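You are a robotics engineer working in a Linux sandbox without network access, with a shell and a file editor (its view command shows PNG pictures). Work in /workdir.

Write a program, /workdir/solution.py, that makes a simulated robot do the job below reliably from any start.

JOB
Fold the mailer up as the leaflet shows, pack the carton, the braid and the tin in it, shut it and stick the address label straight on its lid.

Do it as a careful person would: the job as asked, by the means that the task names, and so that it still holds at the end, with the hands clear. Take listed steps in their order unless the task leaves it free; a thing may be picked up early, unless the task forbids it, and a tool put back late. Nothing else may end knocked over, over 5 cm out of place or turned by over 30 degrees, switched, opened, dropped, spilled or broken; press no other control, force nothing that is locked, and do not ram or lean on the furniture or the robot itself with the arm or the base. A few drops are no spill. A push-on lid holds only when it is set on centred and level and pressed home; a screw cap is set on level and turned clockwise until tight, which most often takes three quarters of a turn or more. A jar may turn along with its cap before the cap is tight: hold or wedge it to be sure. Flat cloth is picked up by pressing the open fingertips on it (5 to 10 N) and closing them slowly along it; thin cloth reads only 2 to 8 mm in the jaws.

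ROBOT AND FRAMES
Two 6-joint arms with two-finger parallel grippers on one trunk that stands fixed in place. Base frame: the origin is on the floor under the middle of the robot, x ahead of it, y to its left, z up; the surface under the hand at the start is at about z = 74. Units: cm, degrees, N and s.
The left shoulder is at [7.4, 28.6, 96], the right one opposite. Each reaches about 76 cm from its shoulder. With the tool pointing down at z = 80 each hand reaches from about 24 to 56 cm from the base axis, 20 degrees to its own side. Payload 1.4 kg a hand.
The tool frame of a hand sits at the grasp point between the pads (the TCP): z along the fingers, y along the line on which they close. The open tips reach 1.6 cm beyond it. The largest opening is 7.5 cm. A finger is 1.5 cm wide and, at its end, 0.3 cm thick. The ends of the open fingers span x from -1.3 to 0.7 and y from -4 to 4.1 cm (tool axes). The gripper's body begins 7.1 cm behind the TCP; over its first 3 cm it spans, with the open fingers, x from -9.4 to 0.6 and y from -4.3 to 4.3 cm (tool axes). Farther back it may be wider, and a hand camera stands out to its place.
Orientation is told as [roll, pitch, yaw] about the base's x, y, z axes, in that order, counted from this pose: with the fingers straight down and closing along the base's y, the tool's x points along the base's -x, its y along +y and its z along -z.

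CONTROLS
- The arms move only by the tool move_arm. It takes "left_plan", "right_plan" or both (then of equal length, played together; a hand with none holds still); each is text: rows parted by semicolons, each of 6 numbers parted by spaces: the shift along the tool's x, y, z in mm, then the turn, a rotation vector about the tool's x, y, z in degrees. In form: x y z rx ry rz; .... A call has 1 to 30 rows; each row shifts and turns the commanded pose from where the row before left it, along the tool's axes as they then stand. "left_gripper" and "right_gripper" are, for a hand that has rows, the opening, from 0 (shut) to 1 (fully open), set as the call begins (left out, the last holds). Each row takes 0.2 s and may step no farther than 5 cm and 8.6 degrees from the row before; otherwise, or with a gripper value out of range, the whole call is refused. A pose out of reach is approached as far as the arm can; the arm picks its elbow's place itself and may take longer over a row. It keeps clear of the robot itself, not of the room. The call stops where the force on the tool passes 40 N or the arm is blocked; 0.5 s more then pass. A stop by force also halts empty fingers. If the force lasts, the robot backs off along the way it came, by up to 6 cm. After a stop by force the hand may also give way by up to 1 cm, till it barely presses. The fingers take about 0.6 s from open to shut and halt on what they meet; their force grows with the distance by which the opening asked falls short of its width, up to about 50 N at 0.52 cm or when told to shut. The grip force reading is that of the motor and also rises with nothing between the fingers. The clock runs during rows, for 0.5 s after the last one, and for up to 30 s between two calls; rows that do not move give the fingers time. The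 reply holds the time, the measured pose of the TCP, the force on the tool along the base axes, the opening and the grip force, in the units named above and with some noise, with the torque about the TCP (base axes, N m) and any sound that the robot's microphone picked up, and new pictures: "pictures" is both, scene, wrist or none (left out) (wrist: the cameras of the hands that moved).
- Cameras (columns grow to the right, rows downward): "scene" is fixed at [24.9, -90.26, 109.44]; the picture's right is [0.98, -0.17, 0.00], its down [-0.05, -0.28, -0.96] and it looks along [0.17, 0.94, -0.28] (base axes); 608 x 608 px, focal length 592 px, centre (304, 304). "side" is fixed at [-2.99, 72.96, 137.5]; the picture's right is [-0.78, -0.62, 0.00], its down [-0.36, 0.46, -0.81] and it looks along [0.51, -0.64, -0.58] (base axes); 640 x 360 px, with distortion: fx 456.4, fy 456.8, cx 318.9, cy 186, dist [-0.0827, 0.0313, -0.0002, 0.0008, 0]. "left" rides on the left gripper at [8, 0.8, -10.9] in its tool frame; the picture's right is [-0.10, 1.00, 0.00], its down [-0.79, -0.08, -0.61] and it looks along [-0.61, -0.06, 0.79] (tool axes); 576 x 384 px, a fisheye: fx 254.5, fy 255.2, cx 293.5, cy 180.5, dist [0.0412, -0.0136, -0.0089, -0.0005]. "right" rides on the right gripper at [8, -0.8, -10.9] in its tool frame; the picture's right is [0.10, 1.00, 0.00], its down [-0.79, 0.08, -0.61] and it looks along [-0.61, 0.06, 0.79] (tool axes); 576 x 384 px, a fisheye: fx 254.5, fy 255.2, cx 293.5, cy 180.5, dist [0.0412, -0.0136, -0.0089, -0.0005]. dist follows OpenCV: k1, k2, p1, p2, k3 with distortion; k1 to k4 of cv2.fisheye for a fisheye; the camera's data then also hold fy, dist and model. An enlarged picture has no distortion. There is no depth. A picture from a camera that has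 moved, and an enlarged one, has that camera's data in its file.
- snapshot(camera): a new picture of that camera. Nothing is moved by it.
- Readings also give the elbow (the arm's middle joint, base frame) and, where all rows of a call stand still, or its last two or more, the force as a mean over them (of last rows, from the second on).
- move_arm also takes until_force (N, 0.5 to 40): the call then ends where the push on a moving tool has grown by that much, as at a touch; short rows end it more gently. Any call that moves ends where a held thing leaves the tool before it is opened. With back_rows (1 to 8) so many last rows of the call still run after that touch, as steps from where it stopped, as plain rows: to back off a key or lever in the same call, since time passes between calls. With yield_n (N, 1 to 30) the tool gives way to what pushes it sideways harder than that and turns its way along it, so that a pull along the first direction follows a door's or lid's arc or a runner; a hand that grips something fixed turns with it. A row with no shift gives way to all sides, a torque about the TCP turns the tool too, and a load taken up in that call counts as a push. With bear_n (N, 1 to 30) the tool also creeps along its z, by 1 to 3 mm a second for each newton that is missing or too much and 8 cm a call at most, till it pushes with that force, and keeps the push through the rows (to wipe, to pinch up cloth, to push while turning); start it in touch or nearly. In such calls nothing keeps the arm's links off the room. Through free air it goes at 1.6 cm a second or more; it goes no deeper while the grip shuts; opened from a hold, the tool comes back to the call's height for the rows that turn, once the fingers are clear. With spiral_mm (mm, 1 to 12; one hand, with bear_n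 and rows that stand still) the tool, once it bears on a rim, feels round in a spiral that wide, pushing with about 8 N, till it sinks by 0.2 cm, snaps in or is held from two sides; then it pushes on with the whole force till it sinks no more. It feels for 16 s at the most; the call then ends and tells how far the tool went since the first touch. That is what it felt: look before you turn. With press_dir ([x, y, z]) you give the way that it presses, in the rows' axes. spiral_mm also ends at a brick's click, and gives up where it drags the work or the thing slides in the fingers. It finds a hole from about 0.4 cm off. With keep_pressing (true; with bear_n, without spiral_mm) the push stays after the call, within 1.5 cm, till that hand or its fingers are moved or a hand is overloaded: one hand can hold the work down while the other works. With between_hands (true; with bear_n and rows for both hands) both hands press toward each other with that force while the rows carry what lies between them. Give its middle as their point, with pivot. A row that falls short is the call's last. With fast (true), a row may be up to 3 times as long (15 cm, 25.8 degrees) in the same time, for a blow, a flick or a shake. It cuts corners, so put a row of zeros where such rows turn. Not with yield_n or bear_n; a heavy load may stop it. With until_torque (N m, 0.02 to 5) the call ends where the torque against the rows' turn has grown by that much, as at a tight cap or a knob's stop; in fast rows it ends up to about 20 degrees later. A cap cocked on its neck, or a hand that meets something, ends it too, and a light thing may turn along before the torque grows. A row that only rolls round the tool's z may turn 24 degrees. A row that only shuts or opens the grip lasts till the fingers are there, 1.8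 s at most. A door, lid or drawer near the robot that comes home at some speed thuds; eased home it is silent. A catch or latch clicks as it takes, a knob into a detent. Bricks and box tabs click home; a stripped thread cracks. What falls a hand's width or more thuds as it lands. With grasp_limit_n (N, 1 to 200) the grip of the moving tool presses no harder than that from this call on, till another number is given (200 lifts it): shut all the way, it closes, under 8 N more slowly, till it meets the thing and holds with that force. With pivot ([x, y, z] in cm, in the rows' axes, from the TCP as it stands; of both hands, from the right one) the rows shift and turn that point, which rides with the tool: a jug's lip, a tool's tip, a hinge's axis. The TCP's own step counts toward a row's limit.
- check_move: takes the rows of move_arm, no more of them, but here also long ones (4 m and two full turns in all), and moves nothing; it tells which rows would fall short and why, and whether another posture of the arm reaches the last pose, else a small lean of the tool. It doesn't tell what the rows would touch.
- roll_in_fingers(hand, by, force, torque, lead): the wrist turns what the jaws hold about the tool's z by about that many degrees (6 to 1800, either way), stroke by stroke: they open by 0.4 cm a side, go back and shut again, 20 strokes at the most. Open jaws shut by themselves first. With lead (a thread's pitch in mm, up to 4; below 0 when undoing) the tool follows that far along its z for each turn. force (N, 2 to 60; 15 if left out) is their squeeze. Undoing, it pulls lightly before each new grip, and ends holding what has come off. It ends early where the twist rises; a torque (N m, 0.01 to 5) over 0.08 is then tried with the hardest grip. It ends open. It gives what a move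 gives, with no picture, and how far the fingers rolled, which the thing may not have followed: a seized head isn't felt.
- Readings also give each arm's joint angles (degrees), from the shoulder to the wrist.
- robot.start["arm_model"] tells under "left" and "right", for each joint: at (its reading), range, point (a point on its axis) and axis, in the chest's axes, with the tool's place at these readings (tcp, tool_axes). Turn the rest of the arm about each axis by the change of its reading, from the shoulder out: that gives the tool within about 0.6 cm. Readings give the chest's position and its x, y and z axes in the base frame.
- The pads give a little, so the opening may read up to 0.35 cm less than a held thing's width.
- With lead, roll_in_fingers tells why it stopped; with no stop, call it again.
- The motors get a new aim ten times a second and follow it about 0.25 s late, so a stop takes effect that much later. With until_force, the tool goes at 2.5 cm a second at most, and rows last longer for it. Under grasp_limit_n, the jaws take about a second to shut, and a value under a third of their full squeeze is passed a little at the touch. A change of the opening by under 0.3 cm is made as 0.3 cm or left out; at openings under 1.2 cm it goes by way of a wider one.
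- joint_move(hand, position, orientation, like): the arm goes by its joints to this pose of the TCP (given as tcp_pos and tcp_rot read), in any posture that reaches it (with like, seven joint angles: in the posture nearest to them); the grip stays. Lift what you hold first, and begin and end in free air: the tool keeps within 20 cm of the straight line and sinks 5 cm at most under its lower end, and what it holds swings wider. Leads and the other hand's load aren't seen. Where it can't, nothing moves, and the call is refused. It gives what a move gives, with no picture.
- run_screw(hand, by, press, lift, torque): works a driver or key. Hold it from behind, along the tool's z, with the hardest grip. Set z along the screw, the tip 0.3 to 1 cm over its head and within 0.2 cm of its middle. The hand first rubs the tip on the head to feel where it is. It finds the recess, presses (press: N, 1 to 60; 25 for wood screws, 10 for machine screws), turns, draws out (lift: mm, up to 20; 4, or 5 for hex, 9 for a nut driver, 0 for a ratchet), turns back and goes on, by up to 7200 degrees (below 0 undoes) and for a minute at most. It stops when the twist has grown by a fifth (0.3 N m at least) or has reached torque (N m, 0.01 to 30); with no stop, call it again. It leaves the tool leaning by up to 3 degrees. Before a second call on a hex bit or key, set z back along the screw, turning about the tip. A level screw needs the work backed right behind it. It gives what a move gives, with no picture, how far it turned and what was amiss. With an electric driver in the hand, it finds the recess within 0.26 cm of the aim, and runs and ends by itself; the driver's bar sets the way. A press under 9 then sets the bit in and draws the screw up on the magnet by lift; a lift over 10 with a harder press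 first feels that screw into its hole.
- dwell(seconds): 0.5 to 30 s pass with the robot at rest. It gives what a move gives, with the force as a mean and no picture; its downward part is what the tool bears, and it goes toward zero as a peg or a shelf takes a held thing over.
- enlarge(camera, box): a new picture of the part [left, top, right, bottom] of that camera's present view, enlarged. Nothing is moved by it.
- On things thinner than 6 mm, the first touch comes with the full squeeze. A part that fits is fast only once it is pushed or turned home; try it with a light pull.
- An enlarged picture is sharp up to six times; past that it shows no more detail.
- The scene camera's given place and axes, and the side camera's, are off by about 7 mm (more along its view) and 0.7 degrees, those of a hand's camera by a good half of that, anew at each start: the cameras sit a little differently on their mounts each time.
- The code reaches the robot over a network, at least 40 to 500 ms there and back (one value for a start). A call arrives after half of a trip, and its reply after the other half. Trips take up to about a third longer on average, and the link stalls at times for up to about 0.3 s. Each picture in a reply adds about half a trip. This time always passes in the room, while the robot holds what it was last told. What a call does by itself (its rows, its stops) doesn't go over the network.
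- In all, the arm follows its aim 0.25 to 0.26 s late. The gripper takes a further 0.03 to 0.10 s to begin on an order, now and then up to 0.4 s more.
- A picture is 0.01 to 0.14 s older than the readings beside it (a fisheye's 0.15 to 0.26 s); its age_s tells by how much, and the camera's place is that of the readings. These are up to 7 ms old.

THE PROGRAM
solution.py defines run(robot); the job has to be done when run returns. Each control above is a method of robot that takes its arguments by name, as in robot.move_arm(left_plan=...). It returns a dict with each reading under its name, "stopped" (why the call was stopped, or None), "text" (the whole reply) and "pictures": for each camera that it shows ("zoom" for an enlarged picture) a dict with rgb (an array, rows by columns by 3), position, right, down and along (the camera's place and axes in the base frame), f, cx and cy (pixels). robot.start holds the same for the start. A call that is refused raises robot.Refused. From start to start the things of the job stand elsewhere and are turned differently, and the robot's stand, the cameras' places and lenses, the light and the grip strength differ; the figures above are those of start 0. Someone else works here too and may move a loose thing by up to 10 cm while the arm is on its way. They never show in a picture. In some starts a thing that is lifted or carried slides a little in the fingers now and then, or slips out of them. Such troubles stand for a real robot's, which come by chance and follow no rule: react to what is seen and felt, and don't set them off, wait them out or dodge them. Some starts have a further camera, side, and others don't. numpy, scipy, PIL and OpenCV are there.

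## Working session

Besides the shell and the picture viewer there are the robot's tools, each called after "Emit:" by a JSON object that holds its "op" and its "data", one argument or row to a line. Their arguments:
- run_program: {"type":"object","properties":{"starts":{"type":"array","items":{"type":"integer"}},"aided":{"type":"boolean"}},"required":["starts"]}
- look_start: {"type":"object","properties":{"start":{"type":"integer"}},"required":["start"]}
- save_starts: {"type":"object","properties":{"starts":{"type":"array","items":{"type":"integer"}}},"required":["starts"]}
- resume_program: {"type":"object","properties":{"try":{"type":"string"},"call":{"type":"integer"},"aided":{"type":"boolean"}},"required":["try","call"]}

Start 0 reads:
t: 0.0
left_tcp_pos: [27.0, 3.96, 98.73]
left_tcp_rot: [-0.4, 0.1, -0.3]
left_force: [-1.5, -0.4, 0.4]
left_torque: [0.01, 0.03, -0.01]
left_finger_gap: 7.5
left_grasp_force: 0.1
left_joint angles: [45.6, 20.3, 0.0, 78.9, 80.6, 89.6, 45.3]
left_elbow: [13.8, 22.0, 120.8]
right_tcp_pos: [36.61, -20.25, 95.69]
right_tcp_rot: [0.4, -0.3, 0.3]
right_force: [-0.5, -0.2, -0.6]
right_torque: [0.0, 0.01, 0.01]
right_finger_gap: 7.5
right_grasp_force: 0.1
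right_joint angles: [15.5, 19.9, 0.0, 86.3, 73.4, 89.7, 15.2]
right_elbow: [16.6, -27.11, 120.79]
chest position: [-0.0, 0.01, 95.99]
chest axes: [[1.0, 0.0, 0.0], [0.0, 1.0, 0.0], [0.0, 0.0, 1.0]]
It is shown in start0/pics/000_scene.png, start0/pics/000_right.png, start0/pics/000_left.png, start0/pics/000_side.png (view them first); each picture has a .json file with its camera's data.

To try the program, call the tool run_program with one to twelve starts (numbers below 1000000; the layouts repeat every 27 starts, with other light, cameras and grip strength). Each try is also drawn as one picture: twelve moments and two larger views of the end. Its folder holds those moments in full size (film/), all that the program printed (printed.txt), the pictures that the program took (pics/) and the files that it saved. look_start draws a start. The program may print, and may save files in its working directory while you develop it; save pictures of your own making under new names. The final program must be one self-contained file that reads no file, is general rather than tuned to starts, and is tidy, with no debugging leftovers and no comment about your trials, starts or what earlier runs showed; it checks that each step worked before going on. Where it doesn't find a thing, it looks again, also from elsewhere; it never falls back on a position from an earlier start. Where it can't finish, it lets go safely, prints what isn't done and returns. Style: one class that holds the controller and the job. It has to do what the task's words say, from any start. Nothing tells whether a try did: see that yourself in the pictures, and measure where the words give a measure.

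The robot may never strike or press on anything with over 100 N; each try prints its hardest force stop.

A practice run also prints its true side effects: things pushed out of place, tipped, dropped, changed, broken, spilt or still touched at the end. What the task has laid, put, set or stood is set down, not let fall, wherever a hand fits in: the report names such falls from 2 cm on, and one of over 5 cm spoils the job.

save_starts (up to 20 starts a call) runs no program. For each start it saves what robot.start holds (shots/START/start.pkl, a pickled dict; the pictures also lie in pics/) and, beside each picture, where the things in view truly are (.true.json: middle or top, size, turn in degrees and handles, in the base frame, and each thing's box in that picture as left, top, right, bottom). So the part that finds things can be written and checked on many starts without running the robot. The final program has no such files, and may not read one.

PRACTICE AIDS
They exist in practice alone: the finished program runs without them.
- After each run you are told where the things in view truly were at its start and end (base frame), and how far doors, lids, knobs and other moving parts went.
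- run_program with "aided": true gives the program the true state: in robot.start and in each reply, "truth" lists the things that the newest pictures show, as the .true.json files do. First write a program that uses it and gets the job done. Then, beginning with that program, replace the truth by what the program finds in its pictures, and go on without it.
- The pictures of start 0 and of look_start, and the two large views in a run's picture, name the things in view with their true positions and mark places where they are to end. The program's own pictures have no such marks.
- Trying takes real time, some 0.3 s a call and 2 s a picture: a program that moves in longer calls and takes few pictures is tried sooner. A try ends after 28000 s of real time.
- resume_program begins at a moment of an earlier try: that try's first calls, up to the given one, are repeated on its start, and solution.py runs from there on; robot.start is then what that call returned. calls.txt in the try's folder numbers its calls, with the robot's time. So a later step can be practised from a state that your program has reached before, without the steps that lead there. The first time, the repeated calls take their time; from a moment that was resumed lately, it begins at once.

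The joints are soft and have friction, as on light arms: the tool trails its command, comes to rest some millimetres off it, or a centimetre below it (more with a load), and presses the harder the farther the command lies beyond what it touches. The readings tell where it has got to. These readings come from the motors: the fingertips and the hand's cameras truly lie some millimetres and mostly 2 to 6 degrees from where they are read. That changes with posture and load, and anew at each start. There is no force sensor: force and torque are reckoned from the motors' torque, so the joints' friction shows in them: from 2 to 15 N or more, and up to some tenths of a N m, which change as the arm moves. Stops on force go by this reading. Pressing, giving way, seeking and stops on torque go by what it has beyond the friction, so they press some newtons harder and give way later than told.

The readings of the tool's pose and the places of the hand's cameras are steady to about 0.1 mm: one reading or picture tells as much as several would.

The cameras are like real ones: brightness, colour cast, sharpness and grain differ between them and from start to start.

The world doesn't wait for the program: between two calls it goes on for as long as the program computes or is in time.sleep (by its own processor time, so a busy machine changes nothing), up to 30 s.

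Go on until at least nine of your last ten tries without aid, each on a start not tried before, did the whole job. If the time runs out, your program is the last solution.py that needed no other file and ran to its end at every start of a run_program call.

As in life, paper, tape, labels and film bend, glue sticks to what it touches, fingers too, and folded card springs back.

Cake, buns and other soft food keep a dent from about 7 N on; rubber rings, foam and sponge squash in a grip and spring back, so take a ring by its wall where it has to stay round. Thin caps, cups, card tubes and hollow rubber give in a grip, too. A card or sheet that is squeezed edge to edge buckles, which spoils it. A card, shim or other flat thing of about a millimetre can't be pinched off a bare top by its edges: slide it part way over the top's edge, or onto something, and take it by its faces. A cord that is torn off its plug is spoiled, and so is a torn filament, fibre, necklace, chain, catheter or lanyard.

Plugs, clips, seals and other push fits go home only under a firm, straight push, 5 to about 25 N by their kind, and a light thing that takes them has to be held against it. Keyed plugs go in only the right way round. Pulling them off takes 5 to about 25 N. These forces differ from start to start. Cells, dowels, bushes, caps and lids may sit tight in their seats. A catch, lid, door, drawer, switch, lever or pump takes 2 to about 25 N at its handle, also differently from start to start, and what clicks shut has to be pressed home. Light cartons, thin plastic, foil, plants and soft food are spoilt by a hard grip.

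```bash
cd /workdir; ls -laR . | head -50; cat start0/pics/*.json; nproc; free -g; python3 -c "import cv2, numpy, scipy; print(cv2.__version__, numpy.__version__, scipy.__version__)"; python3 --version
```

```text
.:
total 16
drwxr-xr-x  4 agent agent 4096 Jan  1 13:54 .
drwxr-xr-x 22 root  root  4096 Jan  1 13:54 ..
drwxr-xr-x  2 agent agent 4096 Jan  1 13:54 pics
drwxr-xr-x  3 agent agent 4096 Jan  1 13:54 start0

./pics:
total 8
drwxr-xr-x 2 agent agent 4096 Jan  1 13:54 .
drwxr-xr-x 4 agent agent 4096 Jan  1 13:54 ..

./start0:
total 12
drwxr-xr-x 3 agent agent 4096 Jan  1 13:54 .
drwxr-xr-x 4 agent agent 4096 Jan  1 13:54 ..
drwxr-xr-x 2 agent agent 4096 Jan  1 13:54 pics

./start0/pics:
total 1428
drwxr-xr-x 2 agent agent   4096 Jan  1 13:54 .
drwxr-xr-x 3 agent agent   4096 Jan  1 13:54 ..
-rw-r--r-- 1 agent agent    275 Jan  1  1970 000_left.json
-rw-r--r-- 1 agent agent 288964 Jan  1  1970 000_left.png
-rw-r--r-- 1 agent agent    273 Jan  1  1970 000_right.json
-rw-r--r-- 1 agent agent 334165 Jan  1  1970 000_right.png
-rw-r--r-- 1 agent agent    195 Jan  1  1970 000_scene.json
-rw-r--r-- 1 agent agent 481519 Jan  1  1970 000_scene.png
-rw-r--r-- 1 agent agent    275 Jan  1  1970 000_side.json
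-rw-r--r-- 1 agent agent 323925 Jan  1  1970 000_side.png
{"position": [18.99, 4.84, 109.71], "right": [0.1025, 0.9948, -0.0062], "down": [0.7876, -0.0773, 0.6113], "along": [0.6075, -0.0676, -0.7914], "f": 254.5, "cx": 293.5, "cy": 180.5, "fy": 255.2, "dist": [0.0412, -0.0136, -0.0089, -0.0005], "model": "fisheye", "age_s": 0.219}{"position": [28.59, -21.13, 106.55], "right": [-0.1032, 0.9946, 0.0065], "down": [0.783, 0.0773, 0.6172], "along": [0.6134, 0.0687, -0.7868], "f": 254.5, "cx": 293.5, "cy": 180.5, "fy": 255.2, "dist": [0.0412, -0.0136, -0.0089, -0.0005], "model": "fisheye", "age_s": 0.18}{"position": [24.9, -90.26, 109.44], "right": [0.9847, -0.1742, 0.0], "down": [-0.0495, -0.2799, -0.9588], "along": [0.167, 0.9441, -0.2842], "f": 591.6, "cx": 304.0, "cy": 304.0, "age_s": 0.067}{"position": [-2.99, 72.96, 137.5], "right": [-0.7833, -0.6216, 0.0], "down": [-0.3613, 0.4553, -0.8137], "along": [0.5058, -0.6374, -0.5813], "f": 456.4, "cx": 318.9, "cy": 186.0, "fy": 456.8, "dist": [-0.0827, 0.0313, -0.0002, 0.0008, 0], "model": "radial", "age_s": 0.066}2
               total        used        free      shared  buff/cache   available
Mem:               3           0           3           0           0           3
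Swap:              0           0           0
4.12.0 2.3.5 1.16.1
Python 3.13.15
```

View /workdir/start0/pics/000_scene.png

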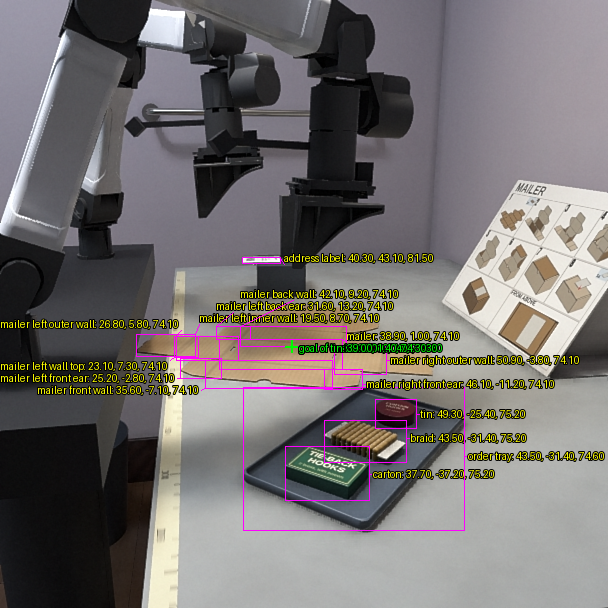

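View /workdir/start0/pics/000_right.png

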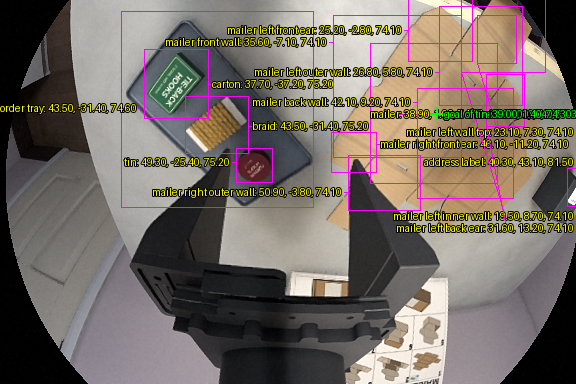

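View /workdir/start0/pics/000_left.png

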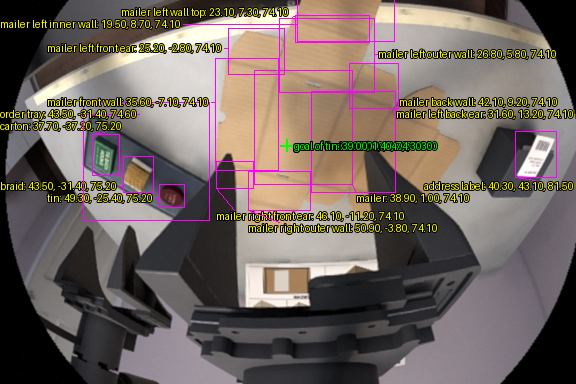

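View /workdir/start0/pics/000_side.png

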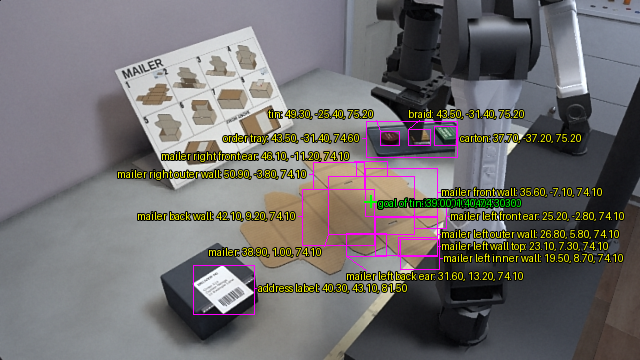

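Emit:
{"op": "save_starts", "data": {
  "starts": [0,1,2,3,4,5,6,7,8,9,10,11,12,13,14,15,16,17,18,19]
}}

```text
shots/0: start.pkl, pics/000_scene.true.json, pics/000_right.true.json, pics/000_left.true.json, pics/000_side.true.json
shots/1: start.pkl, pics/000_scene.true.json, pics/000_right.true.json, pics/000_left.true.json, pics/000_side.true.json
shots/2: start.pkl, pics/000_scene.true.json, pics/000_right.true.json, pics/000_left.true.json, pics/000_side.true.json
shots/3: start.pkl, pics/000_scene.true.json, pics/000_right.true.json, pics/000_left.true.json, pics/000_side.true.json
shots/4: start.pkl, pics/000_scene.true.json, pics/000_right.true.json, pics/000_left.true.json, pics/000_side.true.json
shots/5: start.pkl, pics/000_scene.true.json, pics/000_right.true.json, pics/000_left.true.json, pics/000_side.true.json
shots/6: start.pkl, pics/000_scene.true.json, pics/000_right.true.json, pics/000_left.true.json, pics/000_side.true.json
shots/7: start.pkl, pics/000_scene.true.json, pics/000_right.true.json, pics/000_left.true.json, pics/000_side.true.json
shots/8: start.pkl, pics/000_scene.true.json, pics/000_right.true.json, pics/000_left.true.json, pics/000_side.true.json
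shots/9: start.pkl, pics/000_scene.true.json, pics/000_right.true.json, pics/000_left.true.json, pics/000_side.true.json
shots/10: start.pkl, pics/000_scene.true.json, pics/000_right.true.json, pics/000_left.true.json, pics/000_side.true.json
shots/11: start.pkl, pics/000_scene.true.json, pics/000_right.true.json, pics/000_left.true.json, pics/000_side.true.json
shots/12: start.pkl, pics/000_scene.true.json, pics/000_right.true.json, pics/000_left.true.json, pics/000_side.true.json
shots/13: start.pkl, pics/000_scene.true.json, pics/000_right.true.json, pics/000_left.true.json, pics/000_side.true.json
shots/14: start.pkl, pics/000_scene.true.json, pics/000_right.true.json, pics/000_left.true.json, pics/000_side.true.json
shots/15: start.pkl, pics/000_scene.true.json, pics/000_right.true.json, pics/000_left.true.json, pics/000_side.true.json
shots/16: start.pkl, pics/000_scene.true.json, pics/000_right.true.json, pics/000_left.true.json, pics/000_side.true.json
shots/17: start.pkl, pics/000_scene.true.json, pics/000_right.true.json, pics/000_left.true.json, pics/000_side.true.json
shots/18: start.pkl, pics/000_scene.true.json, pics/000_right.true.json, pics/000_left.true.json, pics/000_side.true.json
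shots/19: start.pkl, pics/000_scene.true.json, pics/000_right.true.json, pics/000_left.true.json, pics/000_side.true.json
```

Emit:
{"op": "save_starts", "data": {
  "starts": [20,21,22,23,24,25,26]
}}

```text
shots/20: start.pkl, pics/000_scene.true.json, pics/000_right.true.json, pics/000_left.true.json, pics/000_side.true.json
shots/21: start.pkl, pics/000_scene.true.json, pics/000_right.true.json, pics/000_left.true.json, pics/000_side.true.json
shots/22: start.pkl, pics/000_scene.true.json, pics/000_right.true.json, pics/000_left.true.json, pics/000_side.true.json
shots/23: start.pkl, pics/000_scene.true.json, pics/000_right.true.json, pics/000_left.true.json, pics/000_side.true.json
shots/24: start.pkl, pics/000_scene.true.json, pics/000_right.true.json, pics/000_left.true.json, pics/000_side.true.json
shots/25: start.pkl, pics/000_scene.true.json, pics/000_right.true.json, pics/000_left.true.json, pics/000_side.true.json
shots/26: start.pkl, pics/000_scene.true.json, pics/000_right.true.json, pics/000_left.true.json, pics/000_side.true.json
```

```bash
cd /workdir; ls shots/0 shots/0/pics; cat shots/0/pics/000_side.true.json; echo; python3 -c "
import pickle
d=pickle.load(open('shots/0/start.pkl','rb'))
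for k,v in d.items():
    if k!='pictures': print(k, v)
for k,v in d['pictures'].items(): print(k, {a:(b if a!='rgb' else b.shape) for a,b in v.items()})
"
```

```text
shots/0:
pics
start.pkl

shots/0/pics:
000_left.json
000_left.png
000_left.true.json
000_right.json
000_right.png
000_right.true.json
000_scene.json
000_scene.png
000_scene.true.json
000_side.json
000_side.png
000_side.true.json
{"time_s": 0.0, "things": [{"name": "mailer", "centre": [38.9, 1.0, 74.1], "size": [18.6, 10.3, 0.3], "yaw": -22.0, "tilt": 0, "foot_top_z": [74.0, 74.3], "box": [328, 176, 414, 234]}, {"name": "carton", "centre": [37.7, -37.2, 75.2], "size": [7.5, 4.8, 1.6], "yaw": -42.0, "tilt": 0, "foot_top_z": [74.4, 76.0], "box": [434, 126, 456, 145]}, {"name": "mailer inside", "top": [39.0, 1.4, 74.3], "size": [14.2, 7.6], "yaw": -22.0}, {"name": "braid", "centre": [43.5, -31.4, 75.2], "size": [8.5, 4.8, 1.6], "yaw": -49.0, "tilt": 0, "foot_top_z": [74.4, 76.0], "box": [408, 129, 430, 145]}, {"name": "tin", "centre": [49.3, -25.4, 75.2], "size": [5.1, 5.1, 1.6], "yaw": -37.0, "tilt": 0, "foot_top_z": [74.4, 76.0], "box": [380, 131, 399, 145]}, {"name": "address label", "centre": [40.3, 43.1, 81.5], "size": [6.0, 8.5, 0.0], "yaw": -97.0, "tilt": 0, "foot_top_z": [81.4, 81.6], "box": [193, 265, 254, 314]}, {"name": "mailer left outer wall", "centre": [26.8, 5.8, 74.1], "moves": "turns", "axis": [0.37, 0.93, 0.0], "pivot": [30.2, 4.5, 74.1], "now": -0.0, "shut_open": [90.0, 0.0], "box": [375, 217, 437, 255]}, {"name": "order tray", "centre": [43.5, -31.4, 74.6], "size": [15.0, 27.0, 1.2], "yaw": -45.0, "tilt": 0, "foot_top_z": [74.0, 75.2], "box": [366, 121, 457, 157]}, {"name": "mailer left wall top", "centre": [23.1, 7.3, 74.1], "moves": "turns", "axis": [0.37, 0.93, 0.0], "pivot": [23.4, 7.2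, 74.1], "now": -0.0, "shut_open": [90.0, 0.0], "box": [398, 237, 437, 256]}, {"name": "mailer left front ear", "centre": [25.2, -2.8, 74.1], "handles": [[23.8, -1.9, 74.1]], "moves": "turns", "axis": [0.37, 0.93, 0.0], "pivot": [27.2, -3.9, 74.1], "now": -0.0, "shut_open": [90.0, 0.0], "box": [414, 206, 446, 228]}, {"name": "mailer right front ear", "centre": [46.1, -11.2, 74.1], "handles": [[47.8, -11.4, 74.1]], "moves": "turns", "axis": [-0.37, -0.93, 0.0], "pivot": [43.9, -10.5, 74.1], "now": -0.0, "shut_open": [90.0, 0.0], "box": [356, 161, 387, 176]}, {"name": "mailer front wall", "centre": [35.6, -7.1, 74.1], "moves": "turns", "axis": [-0.93, 0.37, 0.0], "pivot": [36.9, -3.7, 74.1], "now": 0.0, "shut_open": [90.0, 0.0], "box": [365, 168, 437, 216]}, {"name": "mailer left inner wall", "centre": [19.5, 8.7, 74.1], "handles": [[16.8, 9.8, 74.1]], "moves": "turns", "axis": [0.37, 0.93, 0.0], "pivot": [22.8, 7.4, 74.1], "now": -0.0, "shut_open": [90.0, 0.0], "box": [400, 239, 439, 269]}, {"name": "mailer left back ear", "centre": [31.6, 13.2, 74.1], "handles": [[29.9, 13.5, 74.1]], "moves": "turns", "axis": [0.37, 0.93, 0.0], "pivot": [33.8, 12.6, 74.1], "now": 0.0, "shut_open": [90.0, 0.0], "box": [346, 233, 386, 256]}, {"name": "mailer back wall", "centre": [42.1, 9.2, 74.1], "moves": "turns", "axis": [0.93, -0.37, 0.0], "pivot": [40.8, 5.8, 74.1], "now": -0.0, "shut_open": [90.0, 0.0], "box": [302, 189, 374, 245]}, {"name": "mailer right outer wall", "centre": [50.9, -3.8, 74.1], "moves": "turns", "axis": [-0.37, -0.93, 0.0], "pivot": [47.5, -2.4, 74.1], "now": -0.0, "shut_open": [90.0, 0.0], "box": [313, 162, 364, 189]}]}
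stopped None
text t: 0.0
left_tcp_pos: [27.0, 3.96, 98.73]
left_tcp_rot: [-0.4, 0.1, -0.3]
left_force: [-1.5, -0.4, 0.4]
left_torque: [0.01, 0.03, -0.01]
left_finger_gap: 7.5
left_grasp_force: 0.1
left_joint angles: [45.6, 20.3, 0.0, 78.9, 80.6, 89.6, 45.3]
left_elbow: [13.8, 22.0, 120.8]
right_tcp_pos: [36.61, -20.25, 95.69]
right_tcp_rot: [0.4, -0.3, 0.3]
right_force: [-0.5, -0.2, -0.6]
right_torque: [0.0, 0.01, 0.01]
right_finger_gap: 7.5
right_grasp_force: 0.1
right_joint angles: [15.5, 19.9, 0.0, 86.3, 73.4, 89.7, 15.2]
right_elbow: [16.6, -27.11, 120.79]
chest position: [-0.0, 0.01, 95.99]
chest axes: [[1.0, 0.0, 0.0], [0.0, 1.0, 0.0], [0.0, 0.0, 1.0]]
t 0.0
left_tcp_pos [27.0, 3.96, 98.73]
left_tcp_rot [-0.4, 0.1, -0.3]
left_force [-1.5, -0.4, 0.4]
left_torque [0.01, 0.03, -0.01]
left_finger_gap 7.5
left_grasp_force 0.1
left_joint angles [45.6, 20.3, 0.0, 78.9, 80.6, 89.6, 45.3]
left_elbow [13.8, 22.0, 120.8]
right_tcp_pos [36.61, -20.25, 95.69]
right_tcp_rot [0.4, -0.3, 0.3]
right_force [-0.5, -0.2, -0.6]
right_torque [0.0, 0.01, 0.01]
right_finger_gap 7.5
right_grasp_force 0.1
right_joint angles [15.5, 19.9, 0.0, 86.3, 73.4, 89.7, 15.2]
right_elbow [16.6, -27.11, 120.79]
chest position [-0.0, 0.01, 95.99]
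chest axes [[1.0, 0.0, 0.0], [0.0, 1.0, 0.0], [0.0, 0.0, 1.0]]
arm_model {'left': {'at': [45.59, 20.31, 0.0, 78.9, 80.57, 89.64, 45.27], 'range': [[-148.0, 173.0], [-88.0, 118.0], [0.0, 0.0], [2.0, 175.0], [-88.0, 88.0], [2.0, 178.0], [-118.0, 118.0]], 'point': [[6.0, 30.0, -4.09], [7.4, 28.57, 0.0], [7.4, 28.57, 0.0], [13.81, 22.02, 24.76], [31.41, 4.06, 26.76], [34.19, 1.22, 19.37], [31.42, 4.02, 15.83]], 'axis': [[0.0, 0.0, -1.0], [0.7143, 0.6998, 0.0], [0.0, 0.0, 0.0], [0.7143, 0.6998, 0.0], [0.7143, 0.6998, 0.0], [0.6998, -0.7143, 0.0038], [0.0018, 0.0071, 1.0]], 'slides': [False, False, False, False, False, False, False], 'tcp': [27.0, 3.95, 2.74], 'tool_axes': [[-1.0, 0.0055, 0.0018], [0.0055, 1.0, -0.0072], [-0.0018, -0.0071, -1.0]]}, 'right': {'at': [15.47, 19.88, 0.0, 86.34, 73.39, 89.74, 15.18], 'range': [[-148.0, 173.0], [-88.0, 118.0], [0.0, 0.0], [2.0, 175.0], [-88.0, 88.0], [2.0, 178.0], [-118.0, 118.0]], 'point': [[6.0, -30.0, -4.09], [7.93, -29.46, 0.0], [7.93, -29.46, 0.0], [16.58, -27.07, 24.83], [40.87, -20.35, 23.74], [44.72, -19.28, 16.37], [40.94, -20.32, 12.81]], 'axis': [[0.0, 0.0, 1.0], [-0.2667, 0.9638, 0.0], [0.0, 0.0, 0.0], [-0.2667, 0.9638, 0.0], [-0.2667, 0.9638, 0.0], [-0.9638, -0.2667, -0.0068], [0.0053, 0.0062, -1.0]], 'slides': [False, False, False, False, False, False, False], 'tcp': [36.6, -20.26, -0.31], 'tool_axes': [[-1.0, -0.0051, -0.0054], [-0.0051, 1.0, 0.0062], [0.0053, 0.0062, -1.0]]}}
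scene {'position': array([ 24.9 , -90.26, 109.44]), 'right': array([ 0.9847, -0.1742,  0.    ]), 'down': array([-0.0495, -0.2799, -0.9588]), 'along': array([ 0.167 ,  0.9441, -0.2842]), 'f': 591.6, 'cx': 304.0, 'cy': 304.0, 'age_s': 0.067, 'rgb': (608, 608, 3)}
right {'position': array([ 28.59, -21.13, 106.55]), 'right': array([-0.1032,  0.9946,  0.0065]), 'down': array([0.783 , 0.0773, 0.6172]), 'along': array([ 0.6134,  0.0687, -0.7868]), 'f': 254.5, 'cx': 293.5, 'cy': 180.5, 'fy': 255.2, 'dist': array([ 0.0412, -0.0136, -0.0089, -0.0005]), 'model': 'fisheye', 'age_s': 0.18, 'rgb': (384, 576, 3)}
left {'position': array([ 18.99,   4.84, 109.71]), 'right': array([ 0.1025,  0.9948, -0.0062]), 'down': array([ 0.7876, -0.0773,  0.6113]), 'along': array([ 0.6075, -0.0676, -0.7914]), 'f': 254.5, 'cx': 293.5, 'cy': 180.5, 'fy': 255.2, 'dist': array([ 0.0412, -0.0136, -0.0089, -0.0005]), 'model': 'fisheye', 'age_s': 0.219, 'rgb': (384, 576, 3)}
side {'position': array([ -2.99,  72.96, 137.5 ]), 'right': array([-0.7833, -0.6216,  0.    ]), 'down': array([-0.3613,  0.4553, -0.8137]), 'along': array([ 0.5058, -0.6374, -0.5813]), 'f': 456.4, 'cx': 318.9, 'cy': 186.0, 'fy': 456.8, 'dist': array([-0.0827,  0.0313, -0.0002,  0.0008,  0.    ]), 'model': 'radial', 'age_s': 0.066, 'rgb': (360, 640, 3)}
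```

```bash
cd /workdir; cat > tools_list.py <<'E'
import json,glob,pickle,sys
for s in range(27):
    T={}
    for f in glob.glob(f'shots/{s}/pics/*.true.json'):
        for t in json.load(open(f))['things']: T[t['name']]=t
    d=pickle.load(open(f'shots/{s}/start.pkl','rb'))
    def g(n):
        t=T.get(n)
        return f"{t['centre']} {t.get('size')} {t.get('yaw')}" if t else None
    print(s, list(d['pictures']), d['left_tcp_pos'], d['right_tcp_pos'], d['pictures']['scene']['position'])
    for n in T:
        if 'size' in T[n] and n!='mailer inside': print('    ',n,g(n))
E
python3 tools_list.py
```

```text
0 ['scene', 'right', 'left', 'side'] [27.0, 3.96, 98.73] [36.61, -20.25, 95.69] [ 24.9  -90.26 109.44]
     mailer [38.9, 1.0, 74.1] [18.6, 10.3, 0.3] -22.0
     carton [37.7, -37.2, 75.2] [7.5, 4.8, 1.6] -42.0
     braid [43.5, -31.4, 75.2] [8.5, 4.8, 1.6] -49.0
     tin [49.3, -25.4, 75.2] [5.1, 5.1, 1.6] -37.0
     address label [40.3, 43.1, 81.5] [6.0, 8.5, 0.0] -97.0
     order tray [43.5, -31.4, 74.6] [15.0, 27.0, 1.2] -45.0
1 ['scene', 'right', 'left', 'side'] [26.53, 6.36, 98.0] [21.84, -50.17, 100.83] [ -1.46 -87.12 110.15]
     mailer [45.6, -3.5, 74.1] [18.6, 10.3, 0.3] -109.0
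     carton [58.6, -35.9, 75.2] [7.5, 4.8, 1.6] 93.0
     braid [50.4, -36.0, 75.2] [8.5, 4.8, 1.6] 86.0
     tin [42.1, -36.0, 75.2] [5.1, 5.1, 1.6] 98.0
     address label [49.9, 39.5, 81.5] [6.0, 8.5, 0.0] -106.0
2 ['scene', 'right', 'left', 'side'] [25.85, 8.72, 101.57] [24.22, -48.22, 98.6] [ 72.46 -95.05 108.27]
     mailer [39.3, 2.9, 74.1] [18.6, 10.3, 0.3] -25.0
     carton [33.9, -24.0, 75.2] [7.5, 4.8, 1.6] -113.0
     braid [41.3, -27.5, 75.2] [8.5, 4.8, 1.6] -120.0
     tin [48.8, -31.1, 75.2] [5.1, 5.1, 1.6] -108.0
     address label [38.7, 43.0, 81.5] [6.0, 8.5, 0.0] -68.0
     order tray [41.3, -27.5, 74.6] [15.0, 27.0, 1.2] -116.0
3 ['scene', 'right', 'left', 'side'] [28.62, 42.09, 95.39] [31.26, -24.04, 102.15] [  10.68 -119.78  121.76]
     mailer [37.0, 0.9, 74.1] [18.6, 10.3, 0.3] -111.0
     carton [28.5, -33.3, 75.2] [7.5, 4.8, 1.6] -82.0
     braid [36.7, -32.6, 75.2] [8.5, 4.8, 1.6] -89.0
     tin [45.0, -31.8, 75.2] [5.1, 5.1, 1.6] -77.0
     address label [35.5, 46.3, 81.5] [6.0, 8.5, 0.0] -120.0
     label feeder [39.0, 44.2, 77.7] [12.0, 11.8, 7.5] -120.0
     order tray [36.7, -32.6, 74.6] [15.0, 27.0, 1.2] -85.0
4 ['scene', 'right', 'left', 'side'] [31.51, 11.43, 98.15] [25.22, -47.24, 95.67] [ 82.89 -83.39 129.4 ]
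     mailer [48.9, 12.1, 74.1] [18.6, 10.3, 0.3] -124.0
     carton [45.9, -29.4, 75.2] [7.5, 4.8, 1.6] -97.0
     braid [54.0, -30.8, 75.2] [8.5, 4.8, 1.6] -104.0
     tin [62.2, -32.2, 75.2] [5.1, 5.1, 1.6] -92.0
     address label [43.3, 39.3, 81.5] [6.0, 8.5, 0.0] -79.0
     order tray [54.0, -30.8, 74.6] [15.0, 27.0, 1.2] -100.0
5 ['scene', 'right', 'left', 'side'] [32.44, 8.52, 95.67] [22.92, -49.96, 95.56] [ 55.48 -96.7  113.15]
     mailer [40.5, 5.3, 74.1] [18.6, 10.3, 0.3] -93.0
     carton [47.9, -28.7, 75.2] [7.5, 4.8, 1.6] 177.0
     braid [47.0, -36.9, 75.2] [8.5, 4.8, 1.6] 170.0
     tin [46.2, -45.1, 75.2] [5.1, 5.1, 1.6] -178.0
     address label [42.0, 38.3, 81.5] [6.0, 8.5, 0.0] -115.0
6 ['scene', 'right', 'left', 'side'] [31.74, 10.27, 95.69] [33.57, -20.76, 95.67] [ -3.51  74.11 126.45]
     mailer [37.8, 10.0, 74.1] [18.6, 10.3, 0.3] -97.0
     carton [36.6, -29.6, 75.2] [7.5, 4.8, 1.6] -86.0
     braid [44.8, -29.5, 75.2] [8.5, 4.8, 1.6] -93.0
     tin [53.1, -29.4, 75.2] [5.1, 5.1, 1.6] -81.0
     address label [45.1, 37.5, 81.5] [6.0, 8.5, 0.0] -62.0
     order tray [44.8, -29.5, 74.6] [15.0, 27.0, 1.2] -89.0
7 ['scene', 'right', 'left', 'side'] [26.97, 4.12, 99.33] [28.58, -17.24, 102.46] [ 16.39 -86.79 110.66]
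     mailer [33.7, 1.6, 74.1] [18.6, 10.3, 0.3] -82.0
     carton [42.6, -32.0, 75.2] [7.5, 4.8, 1.6] 92.0
     braid [34.4, -31.8, 75.2] [8.5, 4.8, 1.6] 85.0
     tin [26.1, -31.6, 75.2] [5.1, 5.1, 1.6] 97.0
     address label [36.9, 37.2, 81.5] [6.0, 8.5, 0.0] -68.0
8 ['scene', 'right', 'left', 'side'] [30.15, 39.22, 98.19] [20.13, -51.87, 100.55] [ 38.56 -97.89 127.44]
     mailer [45.6, -2.4, 74.1] [18.6, 10.3, 0.3] -133.0
     carton [43.1, -43.1, 75.2] [7.5, 4.8, 1.6] -88.0
     braid [51.3, -43.2, 75.2] [8.5, 4.8, 1.6] -95.0
     tin [59.6, -43.4, 75.2] [5.1, 5.1, 1.6] -83.0
     address label [44.3, 27.4, 81.5] [6.0, 8.5, 0.0] -69.0
     label feeder [48.1, 28.9, 77.7] [12.0, 11.8, 7.5] -69.0
     order tray [51.3, -43.2, 74.6] [15.0, 27.0, 1.2] -91.0
9 ['scene', 'right', 'left', 'side'] [30.37, 38.38, 98.61] [36.38, -28.36, 95.67] [ -0.35 -85.43 117.75]
     mailer [42.6, -3.6, 74.1] [18.6, 10.3, 0.3] -108.0
     carton [48.4, -42.0, 75.2] [7.5, 4.8, 1.6] 94.0
     braid [40.2, -42.1, 75.2] [8.5, 4.8, 1.6] 87.0
     tin [31.9, -42.2, 75.2] [5.1, 5.1, 1.6] 99.0
     address label [44.7, 29.9, 81.5] [6.0, 8.5, 0.0] -89.0
     order tray [40.2, -42.1, 74.6] [15.0, 27.0, 1.2] 91.0
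     label feeder [48.8, 30.0, 77.7] [12.0, 11.8, 7.5] -89.0
10 ['scene', 'right', 'left', 'side'] [34.61, 18.95, 95.68] [26.44, -46.15, 95.62] [-16.85  68.8  115.71]
     mailer [45.7, 12.0, 74.1] [18.6, 10.3, 0.3] -77.0
     carton [45.9, -23.8, 75.2] [7.5, 4.8, 1.6] -96.0
     braid [54.0, -25.1, 75.2] [8.5, 4.8, 1.6] -103.0
     tin [62.2, -26.5, 75.2] [5.1, 5.1, 1.6] -91.0
     address label [49.6, 46.2, 81.5] [6.0, 8.5, 0.0] -121.0
11 ['scene', 'right', 'left', 'side'] [30.18, 39.04, 98.8] [30.96, -28.68, 100.45] [  5.8  -92.22 108.13]
     mailer [42.0, -1.5, 74.1] [18.6, 10.3, 0.3] -145.0
     carton [36.0, -42.5, 75.2] [7.5, 4.8, 1.6] -90.0
     braid [44.2, -43.0, 75.2] [8.5, 4.8, 1.6] -97.0
     tin [52.5, -43.5, 75.2] [5.1, 5.1, 1.6] -85.0
     address label [48.8, 30.5, 81.5] [6.0, 8.5, 0.0] -83.0
     label feeder [52.8, 31.0, 77.7] [12.0, 11.8, 7.5] -83.0
     order tray [44.2, -43.0, 74.6] [15.0, 27.0, 1.2] -93.0
12 ['scene', 'right', 'left', 'side'] [27.33, 2.26, 98.39] [28.28, -27.6, 100.46] [   0.86 -124.67  120.71]
     mailer [34.4, -2.3, 74.1] [18.6, 10.3, 0.3] -75.0
     carton [28.1, -40.4, 75.2] [7.5, 4.8, 1.6] -91.0
     braid [36.3, -41.0, 75.2] [8.5, 4.8, 1.6] -98.0
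     tin [44.6, -41.6, 75.2] [5.1, 5.1, 1.6] -86.0
     address label [37.8, 32.8, 81.5] [6.0, 8.5, 0.0] -59.0
13 ['scene', 'right', 'left', 'side'] [29.26, 41.08, 99.0] [28.46, -17.34, 100.77] [ 11.14 -87.48 111.55]
     mailer [42.8, 3.0, 74.1] [18.6, 10.3, 0.3] -132.0
     carton [35.4, -37.0, 75.2] [7.5, 4.8, 1.6] -101.0
     braid [43.3, -39.0, 75.2] [8.5, 4.8, 1.6] -108.0
     tin [51.4, -41.1, 75.2] [5.1, 5.1, 1.6] -96.0
     address label [41.6, 35.9, 81.5] [6.0, 8.5, 0.0] -123.0
     label feeder [45.0, 33.7, 77.7] [12.0, 11.8, 7.5] -123.0
14 ['scene', 'right', 'left', 'side'] [28.41, 42.77, 99.02] [23.36, -49.49, 95.67] [ 41.13 -97.   120.12]
     mailer [50.5, 2.5, 74.1] [18.6, 10.3, 0.3] -32.0
     carton [45.1, -41.5, 75.2] [7.5, 4.8, 1.6] -22.0
     braid [48.5, -34.0, 75.2] [8.5, 4.8, 1.6] -29.0
     tin [52.0, -26.5, 75.2] [5.1, 5.1, 1.6] -17.0
     address label [54.5, 37.3, 81.5] [6.0, 8.5, 0.0] -85.0
     order tray [48.5, -34.0, 74.6] [15.0, 27.0, 1.2] -25.0
     label feeder [58.5, 37.7, 77.7] [12.0, 11.8, 7.5] -85.0
15 ['scene', 'right', 'left', 'side'] [27.18, 44.47, 95.55] [24.66, -47.99, 95.71] [  51.56 -128.27  123.74]
     mailer [47.8, 5.3, 74.1] [18.6, 10.3, 0.3] -64.0
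     carton [58.6, -28.9, 75.2] [7.5, 4.8, 1.6] 96.0
     braid [50.4, -29.3, 75.2] [8.5, 4.8, 1.6] 89.0
     tin [42.1, -29.8, 75.2] [5.1, 5.1, 1.6] 101.0
     address label [50.3, 43.8, 81.5] [6.0, 8.5, 0.0] -76.0
     label feeder [54.2, 44.8, 77.7] [12.0, 11.8, 7.5] -76.0
     order tray [50.4, -29.3, 74.6] [15.0, 27.0, 1.2] 93.0
16 ['scene', 'right', 'left', 'side'] [29.8, 39.63, 95.44] [25.11, -59.9, 95.73] [ -38.59 -157.72  120.43]
     mailer [43.4, -3.7, 74.1] [18.6, 10.3, 0.3] -81.0
     carton [60.0, -40.3, 75.2] [7.5, 4.8, 1.6] 98.0
     braid [51.9, -41.0, 75.2] [8.5, 4.8, 1.6] 91.0
     tin [43.6, -41.8, 75.2] [5.1, 5.1, 1.6] 103.0
     address label [48.0, 32.3, 81.5] [6.0, 8.5, 0.0] -116.0
     label feeder [51.6, 30.5, 77.7] [12.0, 11.8, 7.5] -116.0
     order tray [51.9, -41.0, 74.6] [15.0, 27.0, 1.2] 95.0
17 ['scene', 'right', 'left', 'side'] [30.44, 38.02, 95.47] [35.75, -37.0, 95.67] [ 33.42 -93.   118.  ]
     mailer [40.7, -9.7, 74.1] [18.6, 10.3, 0.3] -37.0
     carton [45.3, -36.3, 75.2] [7.5, 4.8, 1.6] -123.0
     braid [51.9, -41.1, 75.2] [8.5, 4.8, 1.6] -130.0
     tin [58.6, -46.0, 75.2] [5.1, 5.1, 1.6] -118.0
     address label [43.9, 29.1, 81.5] [6.0, 8.5, 0.0] -56.0
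     label feeder [47.3, 31.4, 77.7] [12.0, 11.8, 7.5] -56.0
     order tray [51.9, -41.1, 74.6] [15.0, 27.0, 1.2] -126.0
18 ['scene', 'right', 'left', 'side'] [31.64, 53.56, 95.78] [26.94, -45.33, 95.55] [-17.02  71.62 131.6 ]
     mailer [44.4, 11.9, 74.1] [18.6, 10.3, 0.3] -68.0
     carton [37.1, -23.8, 75.2] [7.5, 4.8, 1.6] -89.0
     braid [45.3, -24.1, 75.2] [8.5, 4.8, 1.6] -96.0
     tin [53.6, -24.4, 75.2] [5.1, 5.1, 1.6] -84.0
     address label [40.7, 51.5, 81.5] [6.0, 8.5, 0.0] -99.0
     label feeder [44.7, 50.8, 77.7] [12.0, 11.8, 7.5] -99.0
     order tray [45.3, -24.1, 74.6] [15.0, 27.0, 1.2] -92.0
19 ['scene', 'right', 'left', 'side'] [27.36, 1.76, 95.71] [19.17, -52.36, 102.42] [ 29.67 -97.28 132.24]
     mailer [41.7, -7.8, 74.1] [18.6, 10.3, 0.3] -116.0
     carton [38.6, -39.0, 75.2] [7.5, 4.8, 1.6] -116.0
     braid [45.8, -43.0, 75.2] [8.5, 4.8, 1.6] -123.0
     tin [53.0, -47.0, 75.2] [5.1, 5.1, 1.6] -111.0
     address label [48.8, 35.8, 81.5] [6.0, 8.5, 0.0] -124.0
20 ['scene', 'right', 'left', 'side'] [26.97, 4.27, 95.7] [23.13, -49.21, 99.35] [  3.96 -87.4  107.03]
     mailer [46.2, 2.9, 74.1] [18.6, 10.3, 0.3] -68.0
     carton [39.8, -34.9, 75.2] [7.5, 4.8, 1.6] -91.0
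     braid [48.0, -35.5, 75.2] [8.5, 4.8, 1.6] -98.0
     tin [56.3, -36.0, 75.2] [5.1, 5.1, 1.6] -86.0
     address label [50.5, 42.4, 81.5] [6.0, 8.5, 0.0] -123.0
     order tray [48.0, -35.5, 74.6] [15.0, 27.0, 1.2] -94.0
21 ['scene', 'right', 'left', 'side'] [31.09, 12.0, 95.71] [28.85, -16.81, 100.29] [   7.38 -110.15  132.06]
     mailer [32.2, 7.2, 74.1] [18.6, 10.3, 0.3] -104.0
     carton [32.1, -26.1, 75.2] [7.5, 4.8, 1.6] -85.0
     braid [40.3, -25.9, 75.2] [8.5, 4.8, 1.6] -92.0
     tin [48.6, -25.6, 75.2] [5.1, 5.1, 1.6] -80.0
     address label [36.6, 43.3, 81.5] [6.0, 8.5, 0.0] -115.0
22 ['scene', 'right', 'left', 'side'] [27.43, -0.75, 95.68] [16.56, -53.52, 99.27] [ 14.74 -99.12 122.  ]
     mailer [42.3, -17.4, 74.1] [18.6, 10.3, 0.3] -111.0
     carton [45.1, -43.8, 75.2] [7.5, 4.8, 1.6] -108.0
     braid [52.8, -46.7, 75.2] [8.5, 4.8, 1.6] -115.0
     tin [60.5, -49.7, 75.2] [5.1, 5.1, 1.6] -103.0
     address label [44.3, 24.7, 81.5] [6.0, 8.5, 0.0] -58.0
23 ['scene', 'right', 'left', 'side'] [25.83, 45.98, 98.68] [25.81, -8.94, 100.15] [  18.64 -115.65  111.57]
     mailer [45.7, 10.2, 74.1] [18.6, 10.3, 0.3] -104.0
     carton [40.5, -25.7, 75.2] [7.5, 4.8, 1.6] -83.0
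     braid [48.7, -25.2, 75.2] [8.5, 4.8, 1.6] -90.0
     tin [57.0, -24.7, 75.2] [5.1, 5.1, 1.6] -78.0
     address label [52.2, 45.6, 81.5] [6.0, 8.5, 0.0] -80.0
     label feeder [56.2, 46.3, 77.7] [12.0, 11.8, 7.5] -80.0
     order tray [48.7, -25.2, 74.6] [15.0, 27.0, 1.2] -86.0
24 ['scene', 'right', 'left', 'side'] [27.22, 44.94, 95.55] [30.69, -13.13, 100.06] [  -9.48 -151.74  131.52]
     mailer [42.9, 9.5, 74.1] [18.6, 10.3, 0.3] -86.0
     carton [51.8, -27.9, 75.2] [7.5, 4.8, 1.6] 109.0
     braid [43.9, -30.1, 75.2] [8.5, 4.8, 1.6] 102.0
     tin [36.0, -32.4, 75.2] [5.1, 5.1, 1.6] 114.0
     address label [46.8, 40.7, 81.5] [6.0, 8.5, 0.0] -106.0
     label feeder [50.7, 39.6, 77.7] [12.0, 11.8, 7.5] -106.0
     order tray [43.9, -30.1, 74.6] [15.0, 27.0, 1.2] 106.0
25 ['scene', 'right', 'left', 'side'] [30.83, 12.77, 95.67] [26.77, -45.53, 99.94] [ 35.78 -90.35 115.48]
     mailer [41.9, 16.8, 74.1] [18.6, 10.3, 0.3] -74.0
     carton [36.7, -24.4, 75.2] [7.5, 4.8, 1.6] -113.0
     braid [44.1, -28.0, 75.2] [8.5, 4.8, 1.6] -120.0
     tin [51.5, -31.6, 75.2] [5.1, 5.1, 1.6] -108.0
     address label [48.4, 45.2, 81.5] [6.0, 8.5, 0.0] -73.0
26 ['scene', 'right', 'left', 'side'] [27.31, -2.11, 95.68] [30.53, -36.98, 100.22] [ 15.45 -94.52 105.21]
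     mailer [34.0, -6.8, 74.1] [18.6, 10.3, 0.3] -52.0
     carton [30.6, -41.6, 75.2] [7.5, 4.8, 1.6] -94.0
     braid [38.7, -42.7, 75.2] [8.5, 4.8, 1.6] -101.0
     tin [47.0, -43.7, 75.2] [5.1, 5.1, 1.6] -89.0
     address label [38.8, 35.2, 81.5] [6.0, 8.5, 0.0] -108.0
     order tray [38.7, -42.7, 74.6] [15.0, 27.0, 1.2] -97.0
```

```bash
cd /workdir; mkdir -p v; python3 -c "
from PIL import Image
ims=[Image.open(f'shots/{s}/pics/000_scene.png') for s in range(12)]
W=Image.new('RGB',(4*456,3*456))
for i,im in enumerate(ims): W.paste(im.resize((456,456)),((i%4)*456,(i//4)*456))
W.save('v/m.png')
"
```

```text
(no output)
```

View /workdir/v/m.png

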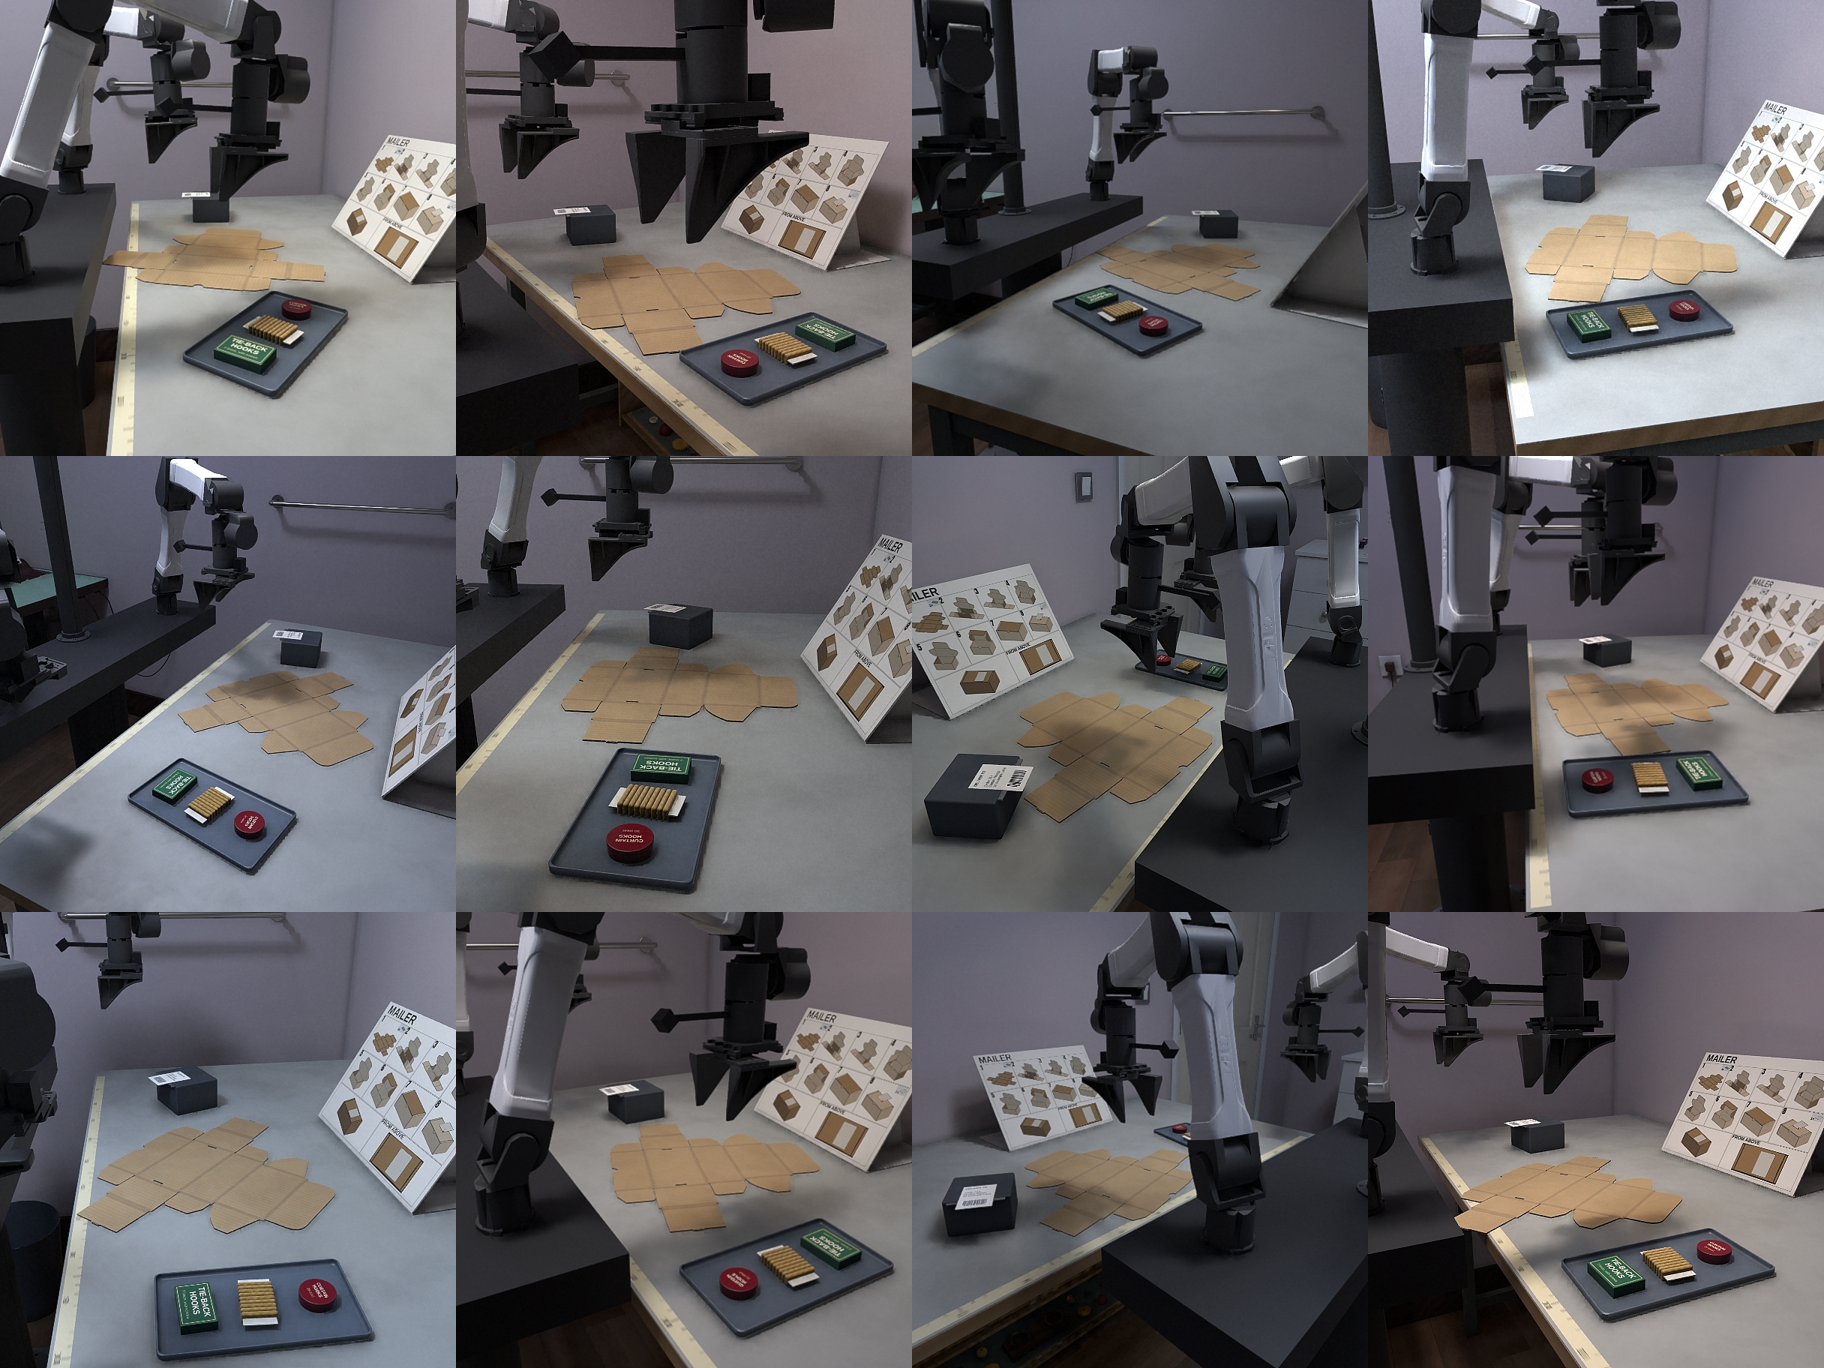

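```bash
cd /workdir; cat > solution.py <<'E'
import json
from PIL import Image
def run(robot):
    print(robot.start.keys())
    print(json.dumps(robot.start.get('truth')))
    print([m for m in dir(robot) if not m.startswith('__')])
    r=robot.enlarge(camera='scene', box=[0,110,260,370])
    r=robot.enlarge(camera='scene', box=[0,150,110,260])
    r=robot.enlarge(camera='scene', box=[90,130,200,240])
    r=robot.enlarge(camera='scene', box=[20,220,130,330])
    r=robot.enlarge(camera='scene', box=[110,190,220,300])
    r=robot.enlarge(camera='scene', box=[0,370,180,550])
    r=robot.enlarge(camera='scene', box=[120,270,420,570])
    print(r['text'])
    print(json.dumps(r.get('truth')))
E
```

```text
(no output)
```

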